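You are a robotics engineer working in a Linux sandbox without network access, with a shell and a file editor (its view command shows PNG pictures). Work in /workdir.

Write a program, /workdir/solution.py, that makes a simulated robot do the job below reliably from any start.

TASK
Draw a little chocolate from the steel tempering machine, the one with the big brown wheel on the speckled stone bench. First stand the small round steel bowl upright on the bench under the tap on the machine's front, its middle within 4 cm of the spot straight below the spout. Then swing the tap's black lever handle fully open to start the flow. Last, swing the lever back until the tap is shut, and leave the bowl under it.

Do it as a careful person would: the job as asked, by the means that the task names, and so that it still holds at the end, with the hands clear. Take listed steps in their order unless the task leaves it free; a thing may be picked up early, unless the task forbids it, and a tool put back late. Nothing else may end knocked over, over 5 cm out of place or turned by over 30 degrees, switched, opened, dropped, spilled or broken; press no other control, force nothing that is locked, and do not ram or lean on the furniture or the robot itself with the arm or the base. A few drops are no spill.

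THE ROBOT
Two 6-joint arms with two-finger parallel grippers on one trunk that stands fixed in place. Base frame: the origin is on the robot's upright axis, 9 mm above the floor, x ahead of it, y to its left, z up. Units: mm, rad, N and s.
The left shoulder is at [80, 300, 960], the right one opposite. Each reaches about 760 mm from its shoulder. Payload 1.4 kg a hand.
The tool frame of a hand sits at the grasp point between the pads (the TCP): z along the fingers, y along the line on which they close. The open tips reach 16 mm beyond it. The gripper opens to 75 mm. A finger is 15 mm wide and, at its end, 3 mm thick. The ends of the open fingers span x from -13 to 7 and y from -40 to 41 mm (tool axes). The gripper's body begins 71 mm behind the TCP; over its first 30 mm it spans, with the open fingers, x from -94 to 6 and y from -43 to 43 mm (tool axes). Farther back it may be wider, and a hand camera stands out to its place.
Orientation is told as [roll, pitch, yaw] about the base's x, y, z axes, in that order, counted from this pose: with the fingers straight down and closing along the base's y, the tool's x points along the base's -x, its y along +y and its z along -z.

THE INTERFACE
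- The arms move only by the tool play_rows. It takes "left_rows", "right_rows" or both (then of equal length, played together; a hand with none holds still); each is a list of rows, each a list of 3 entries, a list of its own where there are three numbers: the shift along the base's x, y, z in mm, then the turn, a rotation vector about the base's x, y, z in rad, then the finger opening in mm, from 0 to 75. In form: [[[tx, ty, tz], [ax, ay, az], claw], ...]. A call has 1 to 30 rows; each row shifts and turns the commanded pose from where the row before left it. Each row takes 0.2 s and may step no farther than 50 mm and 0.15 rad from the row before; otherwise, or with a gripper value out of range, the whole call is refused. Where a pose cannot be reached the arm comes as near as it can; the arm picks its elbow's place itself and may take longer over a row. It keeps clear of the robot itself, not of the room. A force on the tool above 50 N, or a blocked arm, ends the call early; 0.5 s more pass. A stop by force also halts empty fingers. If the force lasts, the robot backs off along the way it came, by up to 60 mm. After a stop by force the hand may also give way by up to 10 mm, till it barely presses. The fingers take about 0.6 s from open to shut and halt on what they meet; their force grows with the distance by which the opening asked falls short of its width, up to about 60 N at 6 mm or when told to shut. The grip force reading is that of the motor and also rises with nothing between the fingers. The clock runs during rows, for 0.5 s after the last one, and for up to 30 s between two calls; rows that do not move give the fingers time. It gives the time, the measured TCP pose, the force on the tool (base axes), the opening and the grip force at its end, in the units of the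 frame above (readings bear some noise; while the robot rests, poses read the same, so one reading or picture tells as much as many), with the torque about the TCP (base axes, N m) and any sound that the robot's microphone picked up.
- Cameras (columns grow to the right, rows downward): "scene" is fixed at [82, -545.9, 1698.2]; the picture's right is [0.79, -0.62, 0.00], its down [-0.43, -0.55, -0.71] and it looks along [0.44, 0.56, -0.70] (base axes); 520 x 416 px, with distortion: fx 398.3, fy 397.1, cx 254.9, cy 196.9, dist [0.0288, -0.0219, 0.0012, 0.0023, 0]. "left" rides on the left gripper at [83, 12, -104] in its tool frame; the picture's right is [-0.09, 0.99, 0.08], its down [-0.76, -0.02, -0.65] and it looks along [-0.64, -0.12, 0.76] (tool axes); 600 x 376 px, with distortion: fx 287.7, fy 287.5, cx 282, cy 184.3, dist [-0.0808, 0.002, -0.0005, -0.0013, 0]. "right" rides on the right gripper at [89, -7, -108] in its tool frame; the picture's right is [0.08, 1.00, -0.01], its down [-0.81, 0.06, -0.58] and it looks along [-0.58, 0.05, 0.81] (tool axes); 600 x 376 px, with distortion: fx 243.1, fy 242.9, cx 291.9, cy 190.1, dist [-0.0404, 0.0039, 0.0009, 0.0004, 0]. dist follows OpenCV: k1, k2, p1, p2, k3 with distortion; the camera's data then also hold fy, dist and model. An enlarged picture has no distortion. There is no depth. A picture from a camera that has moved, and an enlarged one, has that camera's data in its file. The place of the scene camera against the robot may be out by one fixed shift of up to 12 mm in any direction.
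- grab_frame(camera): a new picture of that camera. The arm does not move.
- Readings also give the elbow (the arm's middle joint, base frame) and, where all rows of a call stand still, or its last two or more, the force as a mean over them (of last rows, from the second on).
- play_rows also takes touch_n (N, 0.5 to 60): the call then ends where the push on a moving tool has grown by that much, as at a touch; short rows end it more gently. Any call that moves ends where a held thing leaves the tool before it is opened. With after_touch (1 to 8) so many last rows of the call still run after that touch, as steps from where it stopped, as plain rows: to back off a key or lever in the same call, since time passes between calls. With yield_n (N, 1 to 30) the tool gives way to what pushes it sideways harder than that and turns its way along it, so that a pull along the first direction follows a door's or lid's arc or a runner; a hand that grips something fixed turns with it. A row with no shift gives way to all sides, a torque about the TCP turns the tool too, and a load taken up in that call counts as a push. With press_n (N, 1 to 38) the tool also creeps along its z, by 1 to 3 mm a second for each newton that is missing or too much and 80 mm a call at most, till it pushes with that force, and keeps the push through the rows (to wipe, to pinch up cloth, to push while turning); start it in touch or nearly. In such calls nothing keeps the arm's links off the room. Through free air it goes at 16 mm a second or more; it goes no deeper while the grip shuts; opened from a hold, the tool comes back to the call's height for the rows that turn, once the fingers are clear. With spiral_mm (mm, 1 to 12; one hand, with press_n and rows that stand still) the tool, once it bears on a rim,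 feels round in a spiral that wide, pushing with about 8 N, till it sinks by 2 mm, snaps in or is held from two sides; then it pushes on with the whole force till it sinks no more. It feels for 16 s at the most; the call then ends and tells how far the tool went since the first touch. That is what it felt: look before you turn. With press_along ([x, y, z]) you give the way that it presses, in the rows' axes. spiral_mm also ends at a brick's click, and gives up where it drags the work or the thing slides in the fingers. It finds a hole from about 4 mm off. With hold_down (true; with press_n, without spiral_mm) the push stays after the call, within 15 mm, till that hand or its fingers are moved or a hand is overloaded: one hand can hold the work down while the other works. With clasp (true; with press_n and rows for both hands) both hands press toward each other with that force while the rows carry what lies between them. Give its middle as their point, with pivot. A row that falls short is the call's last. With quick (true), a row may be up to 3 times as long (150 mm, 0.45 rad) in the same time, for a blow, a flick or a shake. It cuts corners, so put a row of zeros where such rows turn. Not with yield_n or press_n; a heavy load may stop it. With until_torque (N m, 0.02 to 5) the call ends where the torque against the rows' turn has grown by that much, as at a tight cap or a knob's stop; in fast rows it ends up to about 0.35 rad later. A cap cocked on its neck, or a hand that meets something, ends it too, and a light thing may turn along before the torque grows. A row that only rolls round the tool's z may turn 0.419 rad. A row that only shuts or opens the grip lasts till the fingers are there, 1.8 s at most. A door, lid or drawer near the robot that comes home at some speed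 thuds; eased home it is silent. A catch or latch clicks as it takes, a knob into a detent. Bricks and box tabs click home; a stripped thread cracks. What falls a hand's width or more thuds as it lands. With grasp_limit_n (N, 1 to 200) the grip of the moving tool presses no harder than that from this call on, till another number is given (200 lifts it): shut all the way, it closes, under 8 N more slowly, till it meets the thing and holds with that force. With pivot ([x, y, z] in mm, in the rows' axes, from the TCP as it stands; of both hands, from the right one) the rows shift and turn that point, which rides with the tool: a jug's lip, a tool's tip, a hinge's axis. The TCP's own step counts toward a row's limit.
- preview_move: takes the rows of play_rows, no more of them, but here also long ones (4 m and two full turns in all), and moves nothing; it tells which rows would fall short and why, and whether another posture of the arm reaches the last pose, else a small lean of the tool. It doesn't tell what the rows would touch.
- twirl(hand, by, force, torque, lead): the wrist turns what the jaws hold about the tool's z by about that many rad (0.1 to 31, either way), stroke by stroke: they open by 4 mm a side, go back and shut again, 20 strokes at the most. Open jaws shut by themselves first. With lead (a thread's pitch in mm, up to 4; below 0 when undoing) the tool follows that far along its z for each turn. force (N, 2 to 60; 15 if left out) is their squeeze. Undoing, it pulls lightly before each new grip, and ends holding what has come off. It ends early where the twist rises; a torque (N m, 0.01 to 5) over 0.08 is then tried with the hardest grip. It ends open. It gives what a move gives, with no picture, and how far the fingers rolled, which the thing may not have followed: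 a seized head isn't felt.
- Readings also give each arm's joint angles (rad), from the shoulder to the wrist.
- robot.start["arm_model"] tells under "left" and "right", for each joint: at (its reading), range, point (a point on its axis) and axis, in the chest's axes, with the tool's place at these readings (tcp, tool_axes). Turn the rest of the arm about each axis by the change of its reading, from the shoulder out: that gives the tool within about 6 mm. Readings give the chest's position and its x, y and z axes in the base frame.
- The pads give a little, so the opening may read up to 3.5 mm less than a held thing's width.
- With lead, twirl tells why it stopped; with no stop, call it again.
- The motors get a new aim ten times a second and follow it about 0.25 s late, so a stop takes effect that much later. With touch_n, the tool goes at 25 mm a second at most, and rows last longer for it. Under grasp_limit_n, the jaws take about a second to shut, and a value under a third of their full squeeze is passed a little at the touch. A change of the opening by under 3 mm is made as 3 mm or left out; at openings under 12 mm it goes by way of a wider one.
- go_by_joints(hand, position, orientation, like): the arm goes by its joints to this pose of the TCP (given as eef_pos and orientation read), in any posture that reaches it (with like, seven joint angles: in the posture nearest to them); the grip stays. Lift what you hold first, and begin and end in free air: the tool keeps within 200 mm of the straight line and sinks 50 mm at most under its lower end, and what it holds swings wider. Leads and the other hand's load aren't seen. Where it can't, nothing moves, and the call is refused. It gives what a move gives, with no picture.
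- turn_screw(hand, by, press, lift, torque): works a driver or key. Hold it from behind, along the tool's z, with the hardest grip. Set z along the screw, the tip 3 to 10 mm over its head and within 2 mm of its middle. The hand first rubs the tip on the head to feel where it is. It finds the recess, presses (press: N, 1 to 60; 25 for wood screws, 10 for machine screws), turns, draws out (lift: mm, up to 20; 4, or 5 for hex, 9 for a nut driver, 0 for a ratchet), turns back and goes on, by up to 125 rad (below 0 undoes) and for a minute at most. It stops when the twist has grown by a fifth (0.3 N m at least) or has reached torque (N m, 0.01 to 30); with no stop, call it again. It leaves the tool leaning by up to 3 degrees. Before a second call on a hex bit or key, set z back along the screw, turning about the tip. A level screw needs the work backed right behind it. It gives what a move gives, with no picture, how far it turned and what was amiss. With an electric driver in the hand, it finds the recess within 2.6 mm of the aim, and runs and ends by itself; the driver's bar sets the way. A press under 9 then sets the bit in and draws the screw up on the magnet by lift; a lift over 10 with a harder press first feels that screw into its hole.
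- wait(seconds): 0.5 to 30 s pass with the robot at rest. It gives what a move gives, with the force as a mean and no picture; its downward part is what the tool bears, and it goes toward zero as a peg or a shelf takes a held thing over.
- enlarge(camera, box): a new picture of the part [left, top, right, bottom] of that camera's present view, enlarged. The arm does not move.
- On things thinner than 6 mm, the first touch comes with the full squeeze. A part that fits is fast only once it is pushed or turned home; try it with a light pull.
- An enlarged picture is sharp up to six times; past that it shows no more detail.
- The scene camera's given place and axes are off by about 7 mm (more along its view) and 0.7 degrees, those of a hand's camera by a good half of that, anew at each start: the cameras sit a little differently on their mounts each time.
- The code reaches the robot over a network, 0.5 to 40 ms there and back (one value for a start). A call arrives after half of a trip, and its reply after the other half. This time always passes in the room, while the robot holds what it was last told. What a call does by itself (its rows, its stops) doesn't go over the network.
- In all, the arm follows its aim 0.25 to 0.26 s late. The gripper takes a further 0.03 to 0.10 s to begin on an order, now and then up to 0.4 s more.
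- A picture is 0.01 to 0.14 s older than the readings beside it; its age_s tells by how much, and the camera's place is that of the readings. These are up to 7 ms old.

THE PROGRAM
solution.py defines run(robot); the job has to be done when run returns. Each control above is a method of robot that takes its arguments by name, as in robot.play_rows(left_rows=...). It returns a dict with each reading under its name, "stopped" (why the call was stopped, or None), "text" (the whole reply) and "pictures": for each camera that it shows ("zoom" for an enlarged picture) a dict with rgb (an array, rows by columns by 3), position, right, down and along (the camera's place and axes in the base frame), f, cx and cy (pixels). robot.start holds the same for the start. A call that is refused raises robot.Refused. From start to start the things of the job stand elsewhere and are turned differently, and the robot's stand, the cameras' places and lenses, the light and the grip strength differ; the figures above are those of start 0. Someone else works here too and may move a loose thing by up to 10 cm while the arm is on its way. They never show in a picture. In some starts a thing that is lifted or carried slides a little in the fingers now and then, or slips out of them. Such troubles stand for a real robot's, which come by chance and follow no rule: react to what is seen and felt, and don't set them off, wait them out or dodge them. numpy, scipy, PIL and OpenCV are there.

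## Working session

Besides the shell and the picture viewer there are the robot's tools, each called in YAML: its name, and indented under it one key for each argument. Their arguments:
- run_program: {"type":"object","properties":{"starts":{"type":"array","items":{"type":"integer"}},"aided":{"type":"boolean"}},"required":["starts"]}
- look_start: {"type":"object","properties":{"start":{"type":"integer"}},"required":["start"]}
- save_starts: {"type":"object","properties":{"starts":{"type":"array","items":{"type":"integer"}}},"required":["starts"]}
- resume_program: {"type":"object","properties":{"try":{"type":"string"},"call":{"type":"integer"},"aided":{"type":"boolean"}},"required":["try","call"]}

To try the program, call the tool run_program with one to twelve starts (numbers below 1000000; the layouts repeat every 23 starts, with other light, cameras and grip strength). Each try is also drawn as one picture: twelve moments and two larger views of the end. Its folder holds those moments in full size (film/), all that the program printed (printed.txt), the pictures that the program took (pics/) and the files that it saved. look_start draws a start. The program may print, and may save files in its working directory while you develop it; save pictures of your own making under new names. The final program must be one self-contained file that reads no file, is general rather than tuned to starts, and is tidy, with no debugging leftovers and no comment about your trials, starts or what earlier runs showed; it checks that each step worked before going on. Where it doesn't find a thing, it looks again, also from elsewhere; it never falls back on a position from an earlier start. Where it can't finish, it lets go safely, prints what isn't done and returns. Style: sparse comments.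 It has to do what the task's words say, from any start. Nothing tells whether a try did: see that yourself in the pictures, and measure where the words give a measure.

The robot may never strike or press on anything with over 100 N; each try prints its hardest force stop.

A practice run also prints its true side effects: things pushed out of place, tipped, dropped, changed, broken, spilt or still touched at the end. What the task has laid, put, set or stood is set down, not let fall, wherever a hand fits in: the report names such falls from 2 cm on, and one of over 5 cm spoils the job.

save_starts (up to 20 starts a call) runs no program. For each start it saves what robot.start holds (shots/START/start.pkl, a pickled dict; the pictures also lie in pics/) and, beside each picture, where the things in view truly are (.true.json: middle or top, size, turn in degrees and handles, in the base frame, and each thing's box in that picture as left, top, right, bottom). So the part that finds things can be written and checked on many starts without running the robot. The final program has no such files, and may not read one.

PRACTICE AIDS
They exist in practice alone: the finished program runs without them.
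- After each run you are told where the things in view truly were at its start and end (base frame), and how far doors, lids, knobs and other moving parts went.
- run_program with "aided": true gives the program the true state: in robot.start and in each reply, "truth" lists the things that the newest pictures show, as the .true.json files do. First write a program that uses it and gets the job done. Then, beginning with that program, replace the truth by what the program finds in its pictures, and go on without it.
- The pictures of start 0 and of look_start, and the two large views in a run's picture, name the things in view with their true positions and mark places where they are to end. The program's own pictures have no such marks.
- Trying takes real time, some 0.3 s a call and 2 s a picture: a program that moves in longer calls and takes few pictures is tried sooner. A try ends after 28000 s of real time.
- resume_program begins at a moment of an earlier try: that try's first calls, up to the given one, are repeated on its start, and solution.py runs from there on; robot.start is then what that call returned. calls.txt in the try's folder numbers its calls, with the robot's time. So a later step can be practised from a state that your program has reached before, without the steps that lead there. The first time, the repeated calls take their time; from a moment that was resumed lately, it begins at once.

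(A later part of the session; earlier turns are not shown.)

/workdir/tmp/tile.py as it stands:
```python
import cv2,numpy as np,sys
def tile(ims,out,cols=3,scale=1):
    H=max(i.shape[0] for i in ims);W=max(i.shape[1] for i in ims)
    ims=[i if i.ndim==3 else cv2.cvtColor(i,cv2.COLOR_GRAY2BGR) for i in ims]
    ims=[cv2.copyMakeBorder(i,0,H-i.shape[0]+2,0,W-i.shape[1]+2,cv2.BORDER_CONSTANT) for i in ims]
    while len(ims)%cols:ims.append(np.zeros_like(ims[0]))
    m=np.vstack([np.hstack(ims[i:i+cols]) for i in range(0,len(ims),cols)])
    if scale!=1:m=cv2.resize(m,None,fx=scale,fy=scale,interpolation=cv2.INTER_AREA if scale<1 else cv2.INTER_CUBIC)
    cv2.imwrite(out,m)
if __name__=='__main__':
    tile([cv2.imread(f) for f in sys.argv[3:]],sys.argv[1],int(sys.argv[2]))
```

run_program:
  starts: [2,8,17,27,18,6]
  aided: true

```text
start 2: the program did not end by itself; ended at 251 s after 298 calls; force stops 0; side effects: none; picture: runs/013_start2/film.png
truly, at the start (base frame, mm): 
truly, at the end (base frame, mm): ganache bowl middle [679.0, -19.0, 834.0], turned 96.0 degrees; spot under the chocolate tap top [681.0, -28.0, 806.0], turned -96.0 degrees; chocolate tempering machine tap middle [690.0, -29.0, 1018.0], turned to 0.0 degrees (shut 0.0, open 50.0)
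truly, parts that move: chocolate tempering machine tap turns from 0 (shut) to 50 (open) degrees: 0 at the start, 0 to 0 on the way, 0 at the end; ice cream churn start button slides from 0 (shut) to 4 (open) mm: -0 at the start, -0 to -0 on the way, -0 at the end; chocolate tempering machine heat dial turns from 0 (shut) to 120 (open) degrees: 60 at the start, 60 to 60 on the way, 60 at the end; chocolate tempering machine wheel switch turns from 0 (shut) to 90 (open) degrees: 0 at the start, 0 to 0 on the way, 0 at the end; chocolate bench first drawer slides from 0 (shut) to 326 (open) mm: 0 at the start, 0 to 0 on the way, 0 at the end

start 8: the program ran to its end; ended at 342 s after 394 calls; force stops 2, the hardest at 104 N; side effects: none; picture: runs/013_start8/film.png
truly, at the start (base frame, mm): ganache bowl middle [620.0, 228.0, 898.0], turned 103.0 degrees; spot under the chocolate tap top [694.0, -88.0, 869.0], turned -89.0 degrees; chocolate tempering machine tap middle [704.0, -88.0, 1093.0], turned to 0.0 degrees (shut 0.0, open 50.0); filled chocolate mould middle [656.0, -258.0, 878.0], turned 35.0 degrees; extract bottle middle [568.0, 71.0, 924.0], turned 35.0 degrees; chocolate bench second drawer middle [697.0, -387.0, 749.0], slid to 0.0 (shut 0.0, open 326.0); chocolate tempering machine heat dial middle [746.0, 144.0, 955.0], turned to 60.0 degrees (shut 0.0, open 120.0); chocolate bench first drawer middle [690.0, 71.0, 749.0], slid to 0.0 (shut 0.0, open 326.0); extract bottle middle [467.0, 717.0, 972.0], turned 9.0 degrees; chocolate tempering machine wheel switch middle [747.0, 65.0, 955.0], turned to 0.0 degrees (shut 0.0, open 90.0); vibrating table speed dial middle [711.0, -616.0, 915.0], turned to 0.0 degrees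 (shut 0.0, open 120.0)
truly, at the end (base frame, mm): ganache bowl middle [687.0, -88.0, 898.0], turned 108.0 degrees; spot under the chocolate tap top [694.0, -88.0, 869.0], turned -89.0 degrees; chocolate tempering machine tap middle [704.0, -88.0, 1093.0], turned to -0.0 degrees (shut 0.0, open 50.0); chocolate tempering machine wheel switch middle [747.0, 65.0, 955.0], turned to 0.0 degrees (shut 0.0, open 90.0); extract bottle middle [568.0, 71.0, 924.0], turned 35.0 degrees; filled chocolate mould middle [656.0, -258.0, 878.0], turned 35.0 degrees; ice cream churn stop button middle [184.0, 593.0, 1245.0], slid to -0.0 (shut 0.0, open 4.0); couverture block middle [850.0, -272.0, 882.0], turned 60.0 degrees; ice cream churn start button middle [143.0, 593.0, 1245.0], slid to -0.0 (shut 0.0, open 4.0); chocolate tempering machine wheel middle [1013.0, 9.0, 1181.0], turned to -0.0 degrees (shut 0.0, open 360.0); chocolate bench first drawer middle [690.0, 71.0, 749.0], slid to 0.0 (shut 0.0, open 326.0); couverture block middle [897.0, -359.0, 882.0], turned 47.0 degrees
truly, parts that move: chocolate tempering machine tap turns from 0 (shut) to 50 (open) degrees: 0 at the start, 0 to 50 on the way, -0 at the end; chocolate bench second drawer slides from 0 (shut) to 326 (open) mm: 0 at the start, 0 to 0 on the way, 0 at the end; chocolate tempering machine heat dial turns from 0 (shut) to 120 (open) degrees: 60 at the start, 60 to 60 on the way, 60 at the end; chocolate bench first drawer slides from 0 (shut) to 326 (open) mm: 0 at the start, 0 to 0 on the way, 0 at the end; chocolate tempering machine wheel switch turns from 0 (shut) to 90 (open) degrees: 0 at the start, 0 to 0 on the way, 0 at the end; vibrating table speed dial turns from 0 (shut) to 120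 (open) degrees: 0 at the start, 0 to 0 on the way, 0 at the end; ice cream churn stop button slides from 0 (shut) to 4 (open) mm: -0 at the start, -0 to -0 on the way, -0 at the end; ice cream churn start button slides from 0 (shut) to 4 (open) mm: -0 at the start, -0 to -0 on the way, -0 at the end
the lever didn't go back

start 17: the program ran to its end; ended at 696 s after 876 calls; force stops 0; side effects: ganache bowl was let fall 2 cm into its place; picture: runs/013_start17/film.png
truly, at the start (base frame, mm): ganache bowl middle [188.0, 603.0, 938.0], turned 139.0 degrees; spot under the chocolate tap top [482.0, 439.0, 908.0], turned -41.0 degrees; chocolate tempering machine tap middle [488.0, 446.0, 1144.0], turned to 0.0 degrees (shut 0.0, open 50.0); chocolate tempering machine heat dial middle [336.0, 640.0, 999.0], turned to 60.0 degrees (shut 0.0, open 120.0); drink bottle middle [285.0, 472.0, 1002.0], turned 93.0 degrees; fruit puree tub middle [291.0, 802.0, 963.0], turned 41.0 degrees; chocolate tempering machine wheel switch middle [399.0, 586.0, 999.0], turned to 0.0 degrees (shut 0.0, open 90.0); chocolate bench first drawer middle [354.0, 546.0, 782.0], slid to 0.0 (shut 0.0, open 340.0); extract bottle middle [-215.0, 902.0, 1011.0], turned -14.0 degrees; extract bottle middle [-154.0, 1008.0, 1011.0], turned 81.0 degrees; extract bottle middle [-300.0, 863.0, 1011.0], turned 59.0 degrees
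truly, at the end (base frame, mm): ganache bowl middle [181.0, 487.0, 938.0], turned 160.0 degrees; spot under the chocolate tap top [482.0, 439.0, 908.0], turned -41.0 degrees; chocolate tempering machine tap middle [488.0, 446.0, 1144.0], turned to 0.0 degrees (shut 0.0, open 50.0); drink bottle middle [285.0, 472.0, 1002.0], turned 93.0 degrees; chocolate tempering machine wheel switch middle [399.0, 586.0, 999.0], turned to 0.0 degrees (shut 0.0, open 90.0); chocolate tempering machine heat dial middle [336.0, 640.0, 999.0], turned to 60.0 degrees (shut 0.0, open 120.0)
truly, parts that move: chocolate tempering machine tap turns from 0 (shut) to 50 (open) degrees: 0 at the start, 0 to 0 on the way, 0 at the end; chocolate tempering machine heat dial turns from 0 (shut) to 120 (open) degrees: 60 at the start, 60 to 60 on the way, 60 at the end; chocolate tempering machine wheel switch turns from 0 (shut) to 90 (open) degrees: 0 at the start, 0 to 0 on the way, 0 at the end; chocolate bench first drawer slides from 0 (shut) to 340 (open) mm: 0 at the start, 0 to 0 on the way, 0 at the end
the bowl didn't come to stand under the tap

start 27: the program did not end by itself; ended at 146 s after 173 calls; force stops 0; side effects: none; picture: runs/013_start27/film.png
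truly, at the start (base frame, mm): ganache bowl middle [559.0, 253.0, 1040.0], turned 67.0 degrees; spot under the chocolate tap top [627.0, -51.0, 1006.0], turned -93.0 degrees; chocolate tempering machine tap middle [637.0, -52.0, 1268.0], turned to 0.0 degrees (shut 0.0, open 50.0); filled chocolate mould middle [555.0, -333.0, 1017.0], turned 73.0 degrees; chocolate bench second drawer middle [604.0, -396.0, 866.0], slid to 0.0 (shut 0.0, open 377.0); chocolate bench first drawer middle [635.0, 133.0, 866.0], slid to 0.0 (shut 0.0, open 377.0); extract bottle middle [607.0, 99.0, 1066.0], turned -63.0 degrees
truly, at the end (base frame, mm): ganache bowl middle [540.0, 190.0, 1040.0], turned 64.0 degrees; spot under the chocolate tap top [627.0, -51.0, 1006.0], turned -93.0 degrees; chocolate tempering machine tap middle [637.0, -52.0, 1268.0], turned to 0.0 degrees (shut 0.0, open 50.0); extract bottle middle [607.0, 99.0, 1066.0], turned -63.0 degrees; chocolate tempering machine wheel switch middle [701.0, 122.0, 1107.0], turned to -0.0 degrees (shut 0.0, open 90.0); chocolate tempering machine heat dial middle [706.0, 212.0, 1107.0], turned to 60.0 degrees (shut 0.0, open 120.0); chocolate bench first drawer middle [635.0, 133.0, 866.0], slid to 0.0 (shut 0.0, open 377.0); filled chocolate mould middle [555.0, -333.0, 1017.0], turned 73.0 degrees
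truly, parts that move: chocolate tempering machine tap turns from 0 (shut) to 50 (open) degrees: 0 at the start, 0 to 0 on the way, 0 at the end; chocolate bench second drawer slides from 0 (shut) to 377 (open) mm: 0 at the start, 0 to 0 on the way, 0 at the end; chocolate bench first drawer slides from 0 (shut) to 377 (open) mm: 0 at the start, 0 to 0 on the way, 0 at the end; chocolate tempering machine heat dial turns from 0 (shut) to 120 (open) degrees: 60 at the start, 60 to 60 on the way, 60 at the end; chocolate tempering machine wheel switch turns from 0 (shut) to 90 (open) degrees: -0 at the start, -0 to -0 on the way, -0 at the end

start 18: the program ran to its end; ended at 256 s after 326 calls; force stops 0; side effects: none; picture: runs/013_start18/film.png
truly, at the start (base frame, mm): ganache bowl middle [443.0, 402.0, 905.0], turned 151.0 degrees; spot under the chocolate tap top [554.0, 403.0, 876.0], turned -47.0 degrees; chocolate tempering machine tap middle [562.0, 410.0, 1102.0], turned to 0.0 degrees (shut 0.0, open 50.0); milk carton middle [352.0, 609.0, 997.0], turned -1.0 degrees; lid middle [352.0, 609.0, 1116.0], turned -1.0 degrees; chocolate tempering machine heat dial middle [422.0, 635.0, 963.0], turned to 60.0 degrees (shut 0.0, open 120.0); chocolate tempering machine wheel switch middle [483.0, 571.0, 963.0], turned to -0.0 degrees (shut 0.0, open 90.0); chocolate bench first drawer middle [430.0, 532.0, 755.0], slid to 0.0 (shut 0.0, open 366.0)
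truly, at the end (base frame, mm): ganache bowl middle [545.0, 390.0, 905.0], turned 133.0 degrees; spot under the chocolate tap top [554.0, 403.0, 876.0], turned -47.0 degrees; chocolate tempering machine tap middle [562.0, 410.0, 1102.0], turned to -0.0 degrees (shut 0.0, open 50.0); lid middle [352.0, 609.0, 1116.0], turned -1.0 degrees; milk carton middle [352.0, 609.0, 997.0], turned -1.0 degrees
truly, parts that move: chocolate tempering machine tap turns from 0 (shut) to 50 (open) degrees: 0 at the start, 0 to 50 on the way, -0 at the end; chocolate tempering machine heat dial turns from 0 (shut) to 120 (open) degrees: 60 at the start, 60 to 60 on the way, 60 at the end; chocolate tempering machine wheel switch turns from 0 (shut) to 90 (open) degrees: -0 at the start, -0 to -0 on the way, -0 at the end; chocolate bench first drawer slides from 0 (shut) to 366 (open) mm: 0 at the start, 0 to 0 on the way, 0 at the end; chocolate bench second drawer slides from 0 (shut) to 366 (open) mm: 0 at the start, 0 to 0 on the way, 0 at the end; chocolate tempering machine wheel turns from 0 (shut) to 360 (open) degrees: -0 at the start, -0 to -0 on the way, -0 at the end

start 6: the program ran to its end; ended at 220 s after 289 calls; force stops 0; side effects: none; picture: runs/013_start6/film.png
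truly, at the start (base frame, mm): 
truly, at the end (base frame, mm): ganache bowl middle [596.0, -361.0, 1012.0], turned 25.0 degrees; spot under the chocolate tap top [600.0, -368.0, 979.0], turned -140.0 degrees; chocolate tempering machine tap middle [607.0, -377.0, 1232.0], turned to 0.0 degrees (shut 0.0, open 50.0); filled chocolate mould middle [252.0, -574.0, 990.0], turned 79.0 degrees
truly, parts that move: chocolate tempering machine tap turns from 0 (shut) to 50 (open) degrees: 0 at the start, 0 to 0 on the way, 0 at the end; chocolate tempering machine wheel switch turns from 0 (shut) to 90 (open) degrees: -0 at the start, -0 to -0 on the way, -0 at the end; chocolate tempering machine heat dial turns from 0 (shut) to 120 (open) degrees: 60 at the start, 60 to 60 on the way, 60 at the end; chocolate bench first drawer slides from 0 (shut) to 368 (open) mm: 0 at the start, 0 to 0 on the way, 0 at the end
```

```bash
cd /workdir && for s in 2 27; do echo == $s; tail -5 runs/013_start$s/printed.txt; tail -3 runs/013_start$s/log.txt | cut -c1-200; done; free -m; dmesg 2>/dev/null | tail -5; echo == 8; sed -n '/^lever/,$p' runs/013_start8/log.txt | sed 's/ stops so far.*//' | cut -c1-220 | head -70
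```

```text
== 2
287 t245.5 right swing<survey<place_bowl 30 [ 178.8  -36.4 1342.9] lag [ 2.3  0.8 -3.4] F [ 0.3  0.  -1.8] 0.0 37.8 
288 t246.2 right swing<survey<place_bowl 1 [ 179.1  -36.5 1343.1] lag [ 2.6  0.7 -3.2] F [-0.3  0.   0.5] 0.0 37.6 
298 t251.0 right swing<survey<place_bowl 17 [ 261.3 -300.9 1256.1] lag [ 0.4 -0.9  0.4] F [0.6 1.9 2.6] 0.0 37.6 
== 27
bowl [-102.3  236.6    0. ] 64.24886865360688 68.62658300905149
plan left [2385.9    0.8   -1. ] [[ 540.   199.6 1006.6    4.2]
 [ 497.1   63.  1006.6    4.2]]
               total        used        free      shared  buff/cache   available
Mem:            3983         324        3313          13         571        3658
Swap:              0           0           0
== 8
lever right [0.1 0.  0.2]
281 t249.3 left swing<draw<do 16 [ 344.1  298.4 1349.9] lag [-2.1 -0.9  1.6] F [-1.  -0.4 -3.8] 0.0 41.4 
282 t253.5 right swing<travel<draw 18 [ 628.7  -89.8 1138.8] lag [-1.6 -1.4  8.3] F [1.1 0.  1.5] 49.7 0.1 
close 2 [-0.3 -0.   0. ] [0.6, 0.61]
303 t257.5 right move<settle<work_lever 1 [ 628.7  -89.8 1138.7] lag [-1.6 -1.4  8.2] F [ 0.2 -0.7  2.6] 49.7 0.1 
304 t258.3 right move<settle<work_lever 1 [ 630.9  -88.7 1130.9] lag [-1.  -1.7  8.6] F [3.2 1.  3.2] 49.7 0.1 
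305 t260.2 right move<settle<work_lever 7 [ 702.3  -83.2 1126.4] lag [-2.8  2.   5.9] F [-10.2  -4.4  -3.8] 49.7 0.0 
306 t260.9 right move<settle<work_lever 1 [ 705.   -85.7 1123.8] lag [-2.9  1.5  9.3] F [-6.2 -1.1 -0.8] 49.7 0.1 
307 t261.7 right move<settle<work_lever 1 [ 705.1  -85.5 1121.6] lag [-2.9  1.2 10.5] F [-0.3  0.9  2.4] 49.7 0.0 
308 t263.2 right fingers<work_lever<draw 3 [ 705.3  -88.6 1121.3] lag [-2.7 -1.9 10.2] F [-5.3 -2.3 -0.2] 14.0 57.1 
309 t265.0 right move<swing_lever<work_lever 6 [ 668.   -87.2 1112.1] lag [ 9.8  0.8 17.1] F [19.4  6.8  1.4] 14.2 56.6 
   lever 10 39.9 -14
310 t265.7 right move<swing_lever<work_lever 1 [ 665.9  -87.3 1110.6] lag [10.9  0.8 19.5] F [22.3  7.4  0.6] 14.2 56.8 
   lever 15 42.6 -15
311 t266.4 right move<swing_lever<work_lever 1 [ 663.7  -86.9 1108.5] lag [12.   1.3 21.2] F [21.6  6.   1.2] 14.2 57.8 
   lever 20 45.8 -15
312 t267.2 right move<swing_lever<work_lever 1 [ 661.8  -87.2 1107.1] lag [13.3  1.2 23.7] F [25.   8.1  1.6] 14.2 56.7 
   lever 25 48.3 -17
313 t267.9 right move<swing_lever<work_lever 1 [ 659.5  -86.8 1104.9] lag [14.2  1.7 25.3] F [31.1  9.4  0.3] 14.2 56.8 
   lever 30 51.6 -20
314 t268.6 right move<swing_lever<work_lever 1 [ 658.4  -86.7 1104.5] lag [16.4  1.9 28.8] F [36.2 12.8  3.5] 14.4 57.0 
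   lever 35 52.6 -26
317 t270.7 right move<swing_lever<work_lever 7 [ 696.2  -89.2 1119.2] lag [-19.1  -4.5  -1.5] F [-19.4  -9.    0.4] 14.2 56.4 
   lever 10 11.2 -20
318 t271.4 right move<swing_lever<work_lever 1 [ 701.   -89.3 1120.1] lag [-19.5  -4.8  -0.7] F [-15.9  -6.3   1. ] 14.2 57.0 
   lever 15 5.7 -16
319 t272.1 right move<swing_lever<work_lever 1 [ 707.7  -89.  1120.4] lag [-18.   -4.8  -0.6] F [-16.3  -5.9   1.7] 14.2 57.6 
   lever 20 -1.7 -16
320 t272.9 right move<swing_lever<work_lever 1 [ 708.7  -88.7 1120.8] lag [-20.3  -4.    0.7] F [-11.5  -2.5   4.2] 14.2 57.2 
   lever 25 -2.7 -12
321 t273.6 right ease<work_lever<draw 1 [ 708.   -88.5 1120.9] lag [-8.8 -1.4  0.4] F [-9.1 -1.7  3.2] 14.2 56.9  right hand out of reach, approached as far as the arm can: row 1 (row 1: the arm is stretched; short by 5.
322 t274.9 right fingers<work_lever<draw 3 [ 717.8  -83.7 1123.3] lag [9.8 4.8 2.4] F [0.8 0.9 1.6] 50.2 0.1 
323 t276.1 right move<work_lever<draw 3 [ 658.8  -84.4 1127.5] lag [15.9  2.6 -8.1] F [8.8 4.1 2.2] 50.2 0.0 
tap True True [-0.11, -0.08, 0.14, 0.19, 0.54, 0.0]
326 t277.6 right move<settle<work_lever 4 [ 619.5  -87.5 1104.3] lag [17.1  2.6 -8.9] F [8.8 4.  1.1] 50.2 0.0 
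327 t278.6 right move<settle<work_lever 2 [ 607.4  -89.7 1116.4] lag [17.   3.  -5.6] F [ 4.1  2.2 -0.8] 50.2 0.1 
328 t279.3 right move<settle<work_lever 1 [ 606.6  -90.2 1111.1] lag [16.1  2.9 -7.5] F [4.1 0.8 1. ] 50.2 0.1 
329 t281.4 right move<settle<work_lever 8 [ 687.9  -83.8 1115.7] lag [10.1  3.1  2.5] F [-6.6 -3.3 -2.7] 50.2 0.1 
330 t282.2 right move<settle<work_lever 1 [ 682.5  -85.8 1096.5] lag [ 15.2   4.4 -14. ] F [10.1  4.7  0. ] 50.2 0.0 
331 t283.1 right move<settle<work_lever 2 [ 681.1  -86.8 1108.6] lag [ 15.4   4.5 -16.4] F [-1.3  0.5 -2.9] 50.2 0.1 
332 t284.6 right fingers<work_lever<draw 3 [ 681.3  -88.4 1109.1] lag [ 15.6   2.9 -15.9] F [-1.  -0.3 -0.1] 13.9 57.2 
333 t286.4 right move<swing_lever<work_lever 6 [ 685.2  -89.7 1111.9] lag [-30.1  -5.   -8.8] F [-36.7  -9.5   2.9] 13.9 57.0 
   lever 10 26.2 -37
334 t287.1 right move<swing_lever<work_lever 1 [ 685.7  -89.7 1112.1] lag [-34.8  -5.2  -8.7] F [-32.8  -5.6   5.8] 13.9 56.8 
   lever 15 25.9 -33
335 t287.9 right move<swing_lever<work_lever 1 [ 686.7  -89.2 1112.7] lag [-39.   -5.   -8.3] F [-28.7  -3.3   9.8] 13.9 57.1 
   lever 20 24.9 -29
336 t288.6 right move<swing_lever<work_lever 1 [ 687.6  -89.2 1113.5] lag [-41.4  -4.5  -6.6] F [-22.7   0.6  13.2] 13.9 57.2 
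   lever 25 23.7 -23
337 t289.3 right move<swing_lever<work_lever 1 [ 687.8  -89.3 1113.4] lag [-42.7  -3.3  -4.9] F [-23.8  -0.3  13.3] 13.9 57.1 
   lever 30 23.5 -24
338 t290.1 right move<swing_lever<work_lever 1 [ 687.9  -89.5 1112.9] lag [-44.1  -2.3  -3.6] F [-25.    0.4  13.5] 13.9 56.7 
   lever 35 23.7 -25
339 t290.8 right move<swing_lever<work_lever 1 [ 688.   -89.6 1113.1] lag [-45.5  -1.1  -1.6] F [-24.4   0.3  13.5] 13.9 57.0 
   lever 40 23.4 -24
340 t291.5 right move<swing_lever<work_lever 1 [ 688.1  -89.7 1113.1] lag [-46.9   0.    0.2] F [-25.9   0.   13.7] 13.9 57.2 
   lever 45 23.3 -26
341 t292.3 right move<swing_lever<work_lever 1 [ 688.2  -89.8 1113. ] lag [-48.2   1.2   1.8] F [-26.5   1.   14.2] 13.9 56.9 
   lever 50 23.3 -26
342 t293.0 right move<swing_lever<work_lever 1 [ 688.4  -90.  1112.8] lag [-49.4   2.2   3.3] F [-26.7   2.1  15.5] 13.9 57.0 
   lever 55 23.5 -27
343 t293.8 right ease<work_lever<draw 2 [ 688.2  -89.8 1112.9] lag [-20.    1.1   1.4] F [-26.2   0.3  15.5] 13.9 57.0  right hand out of reach, approached as far as the arm can: row 1 (row 1: the arm is stretched; short
344 t294.7 right fingers<work_lever<draw 3 [ 737.7  -98.  1092.1] lag [ 49.5  -8.2 -20.8] F [-2.4 -1.   1.6] 49.9 0.1 stopped in row 2 (right hand): the force on the tool passed its limit at 104 N (the readings are from 
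345 t296.1 right move<work_lever<draw 4 [ 667.4  -99.1 1101.4] lag [ 4.7  0.  -3.7] F [10.3  4.6  3.6] 49.9 0.1 
tap True False [-0.11, -0.08, 0.43, 0.0, 0.54, 0.04]
348 t298.0 right move<settle<work_lever 6 [ 607.5  -90.8 1112. ] lag [ 4.8 -0.7 -1.4] F [9.3 3.7 1.2] 49.9 0.1 
349 t298.7 right move<settle<work_lever 1 [ 603.3  -88.5 1113.8] lag [ 5.5  0.9 -1. ] F [4.7 1.8 1.5] 49.9 0.0 
350 t300.7 right move<settle<work_lever 7 [ 677.   -85.3 1123.9] lag [-1.   1.5 10.6] F [-8.7 -3.4 -1.9] 49.9 0.0 
351 t301.4 right move<settle<work_lever 1 [ 678.5  -85.7 1117.4] lag [-0.4  2.8 14.7] F [1.4 1.2 1.7] 49.9 0.0 
352 t302.2 right move<settle<work_lever 1 [ 678.8  -86.8 1113.9] lag [ 0.6  3.  12.5] F [0.8 2.1 2.2] 49.9 0.0 
```

```bash
cd /workdir && grep -v 'swing<survey\|raise_arms' runs/013_start17/log.txt | cut -c1-330 | head -48; for s in 2 18 6; do echo == $s; grep '^lever\|^   lever\|^tap\|^close\|^bowl' runs/013_start$s/log.txt; done
```

```text
bowl [-70.3 328.5   0. ] 57.34008469673068 61.88985427625593
plan left [3504.8    0.9   -1. ] [[199.9 600.3 909.8   4.9]
 [485.6 427.8 909.8   4.7]]
77 t78.2 left swing<travel<carry 25 [ 160.5  530.7 1027.2] lag [ 0.9 -0.8  2.2] F [ 1.2 -0.3  2.1] 50.6 0.1 
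close 2 [ 0.4 -0.   0. ] [0.46, 0.62]
96 t82.6 left move<settle<carry 3 [ 171.9  538.3 1007.2] lag [ 0.1 -0.1  1.8] F [-2.7  2.6  2.6] 50.6 0.0 
97 t84.1 left move<settle<carry 5 [203.9 550.7 959.8] lag [-0.   0.5  3.6] F [-2.6  1.8  2.3] 50.6 0.0 
98 t84.8 left move<settle<carry 1 [204.5 550.2 956. ] lag [0.6 0.6 3.3] F [-2.6 -0.2  2.1] 50.6 0.0 
99 t86.1 left fingers<carry<place_bowl 3 [204.5 549.9 954.3] lag [0.6 0.3 1.6] F [-0.7  0.   0.2] 6.7 55.1 
100 t89.6 left move<carry<place_bowl 30 [214.9 453.7 981.3] lag [-266.8   71.     0.4] F [-0.7  1.8 -0.3] 6.7 54.5  left hand out of reach, approached as far as the arm can: row 15 (row 15: the arm would meet the robot's body; short by 8.0 mm and 0.0 rad)
101 t90.3 left move<settle<carry 4 [214.9 453.7 981.3] lag [-0.  -0.  25.7] F [0.2 1.8 0.7] 6.7 54.8  left hand out of reach, approached as far as the arm can: row 1 (row 1: the arm would meet the robot's body; short by 6.0 mm and 0.0 rad)
102 t91.7 left fingers<carry<place_bowl 3 [215.  453.7 981.3] lag [0.1 0.  0. ] F [-0.3  1.   1.1] 39.7 0.1 
103 t93.4 left move<carry<place_bowl 6 [ 182.5  416.4 1048. ] lag [-0.3 -0.4 -3.5] F [-0.3  2.6 -2.1] 39.7 0.1 
104 t97.0 left swing<travel<<genexpr> 15 [ 261.4  299.9 1257. ] lag [ 0.5 -0.1  1.3] F [-0.4  1.7 -3.8] 39.7 0.1 
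bowl [-161.8  259.3    0. ] 57.6346996815365 61.15734672269334
plan left [3362.8    0.9   -1. ] [[191.9 485.9 909.8   5.6]
 [485.6 427.8 909.8   4.7]]
178 t162.5 left swing<travel<carry 15 [ 200.8  411.8 1026. ] lag [-1.4 -0.2  2.4] F [-1.1  2.3  0.8] 50.4 0.0 
close 2 [ 0.1 -1.   0. ] [0.28, 0.64]
197 t166.8 left move<settle<carry 3 [ 205.9  422.2 1006.8] lag [-2.5 -2.3  6.8] F [ 1.5 -2.2  2.6] 50.4 0.1  left hand out of reach, approached as far as the arm can: row 3 (row 3: the arm would meet the robot's body; short by 5.0 mm and 0.0 rad)
198 t168.2 left fingers<carry<place_bowl 3 [ 205.5  422.3 1006.3] lag [-0.4  0.1 -0.5] F [ 1.5 -3.   2.3] 40.3 0.0 
199 t169.9 left move<carry<place_bowl 6 [ 182.1  380.4 1071.2] lag [ 1.6  0.2 -5.1] F [-0.1  3.4 -3.7] 40.3 0.0 
200 t173.9 left swing<travel<<genexpr> 17 [ 262.3  299.9 1253.3] lag [ 1.4 -0.1 -2.4] F [-1.  -1.6 -4.6] 40.3 0.0 
bowl [-162.5  258.7    0. ] 58.08225154484366 61.1768711623037
plan left [3276.8    0.9   -1. ] [[191.8 485.  909.8   5.6]
 [485.6 427.8 909.8   4.7]]
274 t240.5 left swing<travel<carry 15 [ 203.7  408.4 1022.2] lag [ 2.4 -1.5 -0.3] F [ 1.6 -1.8  1.4] 49.9 0.1 
close 2 [0.1 0.2 0. ] [0.24, 0.64]
293 t244.7 left move<settle<carry 3 [ 208.9  422.5 1002.9] lag [ 0.9 -0.6  1.8] F [ 2.5 -2.   1.4] 49.9 0.1 
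294 t245.4 left move<settle<carry 5 [ 208.7  422.5 1002.7] lag [-17.1 -29.5  50.9] F [ 1.6 -2.4  1.7] 49.9 0.1  left hand out of reach, approached as far as the arm can: row 1 (row 1: the arm would meet the robot's body; short by 11.0 mm and 0.0 rad)
295 t246.7 left fingers<carry<place_bowl 3 [ 208.8  422.4 1002.6] lag [ 0.1 -0.1 -0.1] F [ 1.3 -0.5  2.6] 39.8 0.0 
296 t248.4 left move<carry<place_bowl 6 [ 183.2  381.3 1069.8] lag [ 0.1 -1.  -4. ] F [-1.4  4.1 -4.5] 39.8 0.1 
297 t252.0 left swing<travel<<genexpr> 15 [ 260.4  300.  1251.6] lag [-0.5  0.  -4.1] F [-0.8 -1.6 -2.9] 39.8 0.1 
bowl [-162.2  259.     0. ] 57.66675700288764 61.45707871550336
plan left [3282.8    0.9   -1. ] [[191.7 485.4 909.8   5.6]
 [485.6 427.8 909.8   4.7]]
371 t313.8 left swing<travel<carry 15 [ 203.2  408.7 1021.3] lag [ 2.3 -1.9 -1.8] F [ 0.6 -2.2  2.8] 50.4 0.0 
close 2 [1.4 0.7 0. ] [0.26, 0.66]
390 t318.0 left move<settle<carry 3 [ 208.3  422.1 1003.4] lag [-0.6 -2.4  2.2] F [ 1.3 -1.2  1.4] 50.4 0.0  left hand out of reach, approached as far as the arm can: row 3 (row 3: the arm would meet the robot's body; short by 4.0 mm and 0.0 rad)
391 t319.3 left fingers<carry<place_bowl 3 [ 207.7  422.2 1002.2] lag [-0.6  0.1 -1.2] F [ 0.4 -2.1  1.8] 40.3 0.2 
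392 t321.0 left move<carry<place_bowl 6 [ 181.8  380.7 1068.9] lag [-0.7 -1.2 -4.6] F [-1.2  3.7 -3.9] 40.3 0.1 
393 t324.6 left swing<travel<<genexpr> 15 [ 260.5  301.2 1253.9] lag [-0.4  1.2 -1.8] F [ 0.  -1.1 -3.7] 40.3 0.0 
bowl [-162.  259.    0.] 58.056296835844684 60.860203557220096
plan left [3292.1    0.9   -1. ] [[191.9 485.5 909.8   5.6]
 [485.6 427.8 909.8   4.7]]
467 t386.4 left swing<travel<carry 15 [ 201.5  409.8 1022.6] lag [ 0.2 -0.8  0.1] F [0.7 0.1 3.7] 50.4 0.1 
close 2 [0.7 0.8 0. ] [0.23, 0.65]
486 t390.5 left move<settle<carry 3 [ 206.1  421.  1004.6] lag [-2.7 -3.3  3.9] F [ 1.9 -2.5  2.9] 50.4 0.0  left hand out of reach, approached as far as the arm can: row 3 (row 3: the arm would meet the robot's body; short by 5.0 mm and 0.0 rad)
== 2
bowl [-75.4 238.9   0. ] 54.64427791714825 55.63478302283705
close 2 [-0.2 -0.3  0. ] [0.6, 0.6]
bowl [-3.3  9.5  0. ] 55.21279710623317 55.55403189808872
lever right [0.1 0.  0.2]
close 2 [-0.2 -0.3  0. ] [0.55, 0.64]
   lever 10 44.9 -11
   lever 15 48.4 -12
   lever 20 50.3 -12
   lever 25 54.9 -14
   lever 30 55.7 -18
   lever 10 0.7 -19
   lever 15 0.9 -20
tap True True [0.08, -0.29, 0.49, -0.02, 0.0, 0.08]
== 18
bowl [-86.9  74.5   0. ] 62.10495549659473 58.828084957966844
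close 2 [-0.6  0.   0. ] [0.59, 0.65]
bowl [-18.9  -4.2   0. ] 61.89675369698986 58.23646541747612
lever left [0.5 0.  0.5]
close 2 [ 0.2 -0.9  0. ] [0.6, 0.57]
   lever 10 42.3 -10
   lever 15 44.8 -9
   lever 20 47.1 -11
   lever 25 49.4 -13
   lever 30 51.8 -14
   lever 35 52.8 -18
   lever 10 8.9 -12
   lever 15 5.3 -11
   lever 20 -0.4 -12
   lever 25 -0.7 -17
tap True True [-0.05, -0.21, 0.35, 0.07, 0.39, 0.01]
   lever 10 21.0 -18
   lever 15 20.7 -23
   lever 20 20.4 -22
   lever 25 20.3 -25
   lever 30 20.0 -26
   lever 35 19.8 -27
   lever 40 19.1 -29
   lever 45 18.9 -30
   lever 50 18.7 -31
   lever 55 18.5 -33
tap True False [-0.05, -0.21, 0.43, 0.0, 0.16, 0.0]
   lever 10 6.8 -14
tap True True [-0.05, -0.21, 0.43, 0.0, 0.0, 0.0]
bowl [-19.   -4.4   0. ] 61.67236223389705 58.752097045883644
== 6
bowl [-90.5 143.6   0. ] 62.11723820175685 66.49900274393725
close 2 [-1.2  0.5  0. ] [0.6, 0.58]
bowl [-8.1  0.7  0. ] 62.119245053885166 66.32840361614268
lever right [0.  0.  0.2]
close 2 [-0.5 -0.   0. ] [0.55, 0.57]
   lever 10 44.8 -8
   lever 15 48.4 -8
   lever 20 50.9 -7
   lever 25 54.8 -9
   lever 30 55.4 -13
   lever 10 -1.4 -9
   lever 15 -1.9 -12
tap True True [-0.07, -0.13, -0.06, -0.21, -0.0, 0.0]
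bowl [-8.5  0.4  0. ] 61.93683885992764 67.07499241847945
```

```bash
cd /workdir && ls && wc -l src/*.py dev/*.py && cat solution.py && cat dev/proxy.py dev/build.py
```

```text
dev
old
pics
runs
shots
solution.py
src
start0
tmp
    12 src/0_head.py
    99 src/a_kin.py
    78 src/b_view.py
   213 src/c_bench.py
   144 src/d_find.py
   164 src/e_room.py
   131 src/f_arm.py
   179 src/g_job.py
    49 dev/arm0.py
   138 dev/base.py
     2 dev/build.py
    75 dev/kin.py
  1020 dev/main.py
    22 dev/proxy.py
   160 dev/see.py
    55 dev/world.py
  2541 total
import sys; sys.path[:0]=['/workdir/dev','/workdir/tmp']
import main, pickle
from main import *
from proxy import Proxy
from tile import tile
def run(robot):
    robot=Proxy(robot); main.print=robot.log
    job=Job(robot); G=[]; g=job.glance
    def glance(v):
        r=g(v); im=r.rgb[...,::-1].copy(); im[r.clear!=cv2.erode(r.clear,disc(1))]=(0,0,255); t=job.tap
        for P in (t.top,t.pivot,t.spot+.4*t.height*UP,t.pivot+t.length*t.lever(OPEN)): cv2.circle(im,tuple(r.project(P).astype(int)),2,(0,255,0),-1)
        G.append(im); return r
    job.glance=glance
    try: job.do()
    except Trouble as e: print(e)
    if G: tile(G[::2]+G[1::2],'glances.png',len(G)//2,0.5)
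import numpy as np, time, sys
np.set_printoptions(precision=1,suppress=True,linewidth=220)
class Proxy:
    def __init__(s,robot):
        s._r=robot; s.start=robot.start; s.Refused=robot.Refused; s.f=open('log.txt','w'); s.n=0; s.t0=time.time()
    def log(s,*a): print(*a,file=s.f,flush=True)
    def truth(s,name):
        for c in ('scene','left','right'):
            for t in s.grab_frame(camera=c).get('truth',[]):
                if t['name'].endswith(name): return t
    def __getattr__(s,name):
        fn=getattr(s._r,name)
        def call(**k):
            r=fn(**k); s.n+=1
            if name=='play_rows':
                h='left' if 'left_rows' in k else 'right'; rows=k[h+'_rows']
                fr=sys._getframe(1); names=[]
                while fr and len(names)<4: names.append(fr.f_code.co_name); fr=fr.f_back
                arm=sys._getframe(1).f_locals.get('self')
                s.log(s.n,'t%.1f'%r['t'],h,'<'.join(names[1:]),len(rows),np.array(r[h+'_eef_pos']),'lag',np.array(r[h+'_eef_pos'])-arm.p,'F',np.array(r[h+'_force']),r[h+'_opening'],r[h+'_grasp_force'],r['stopped'] or '',*[l for l in r['text'].split('\n') if not l.startswith(('left_','right_','t:','chest','left joints','right joints'))])
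            return r
        return call
import glob
open('/workdir/dev/main.py','w').write(''.join(open(f).read() for f in sorted(glob.glob('/workdir/src/*.py'))))
```

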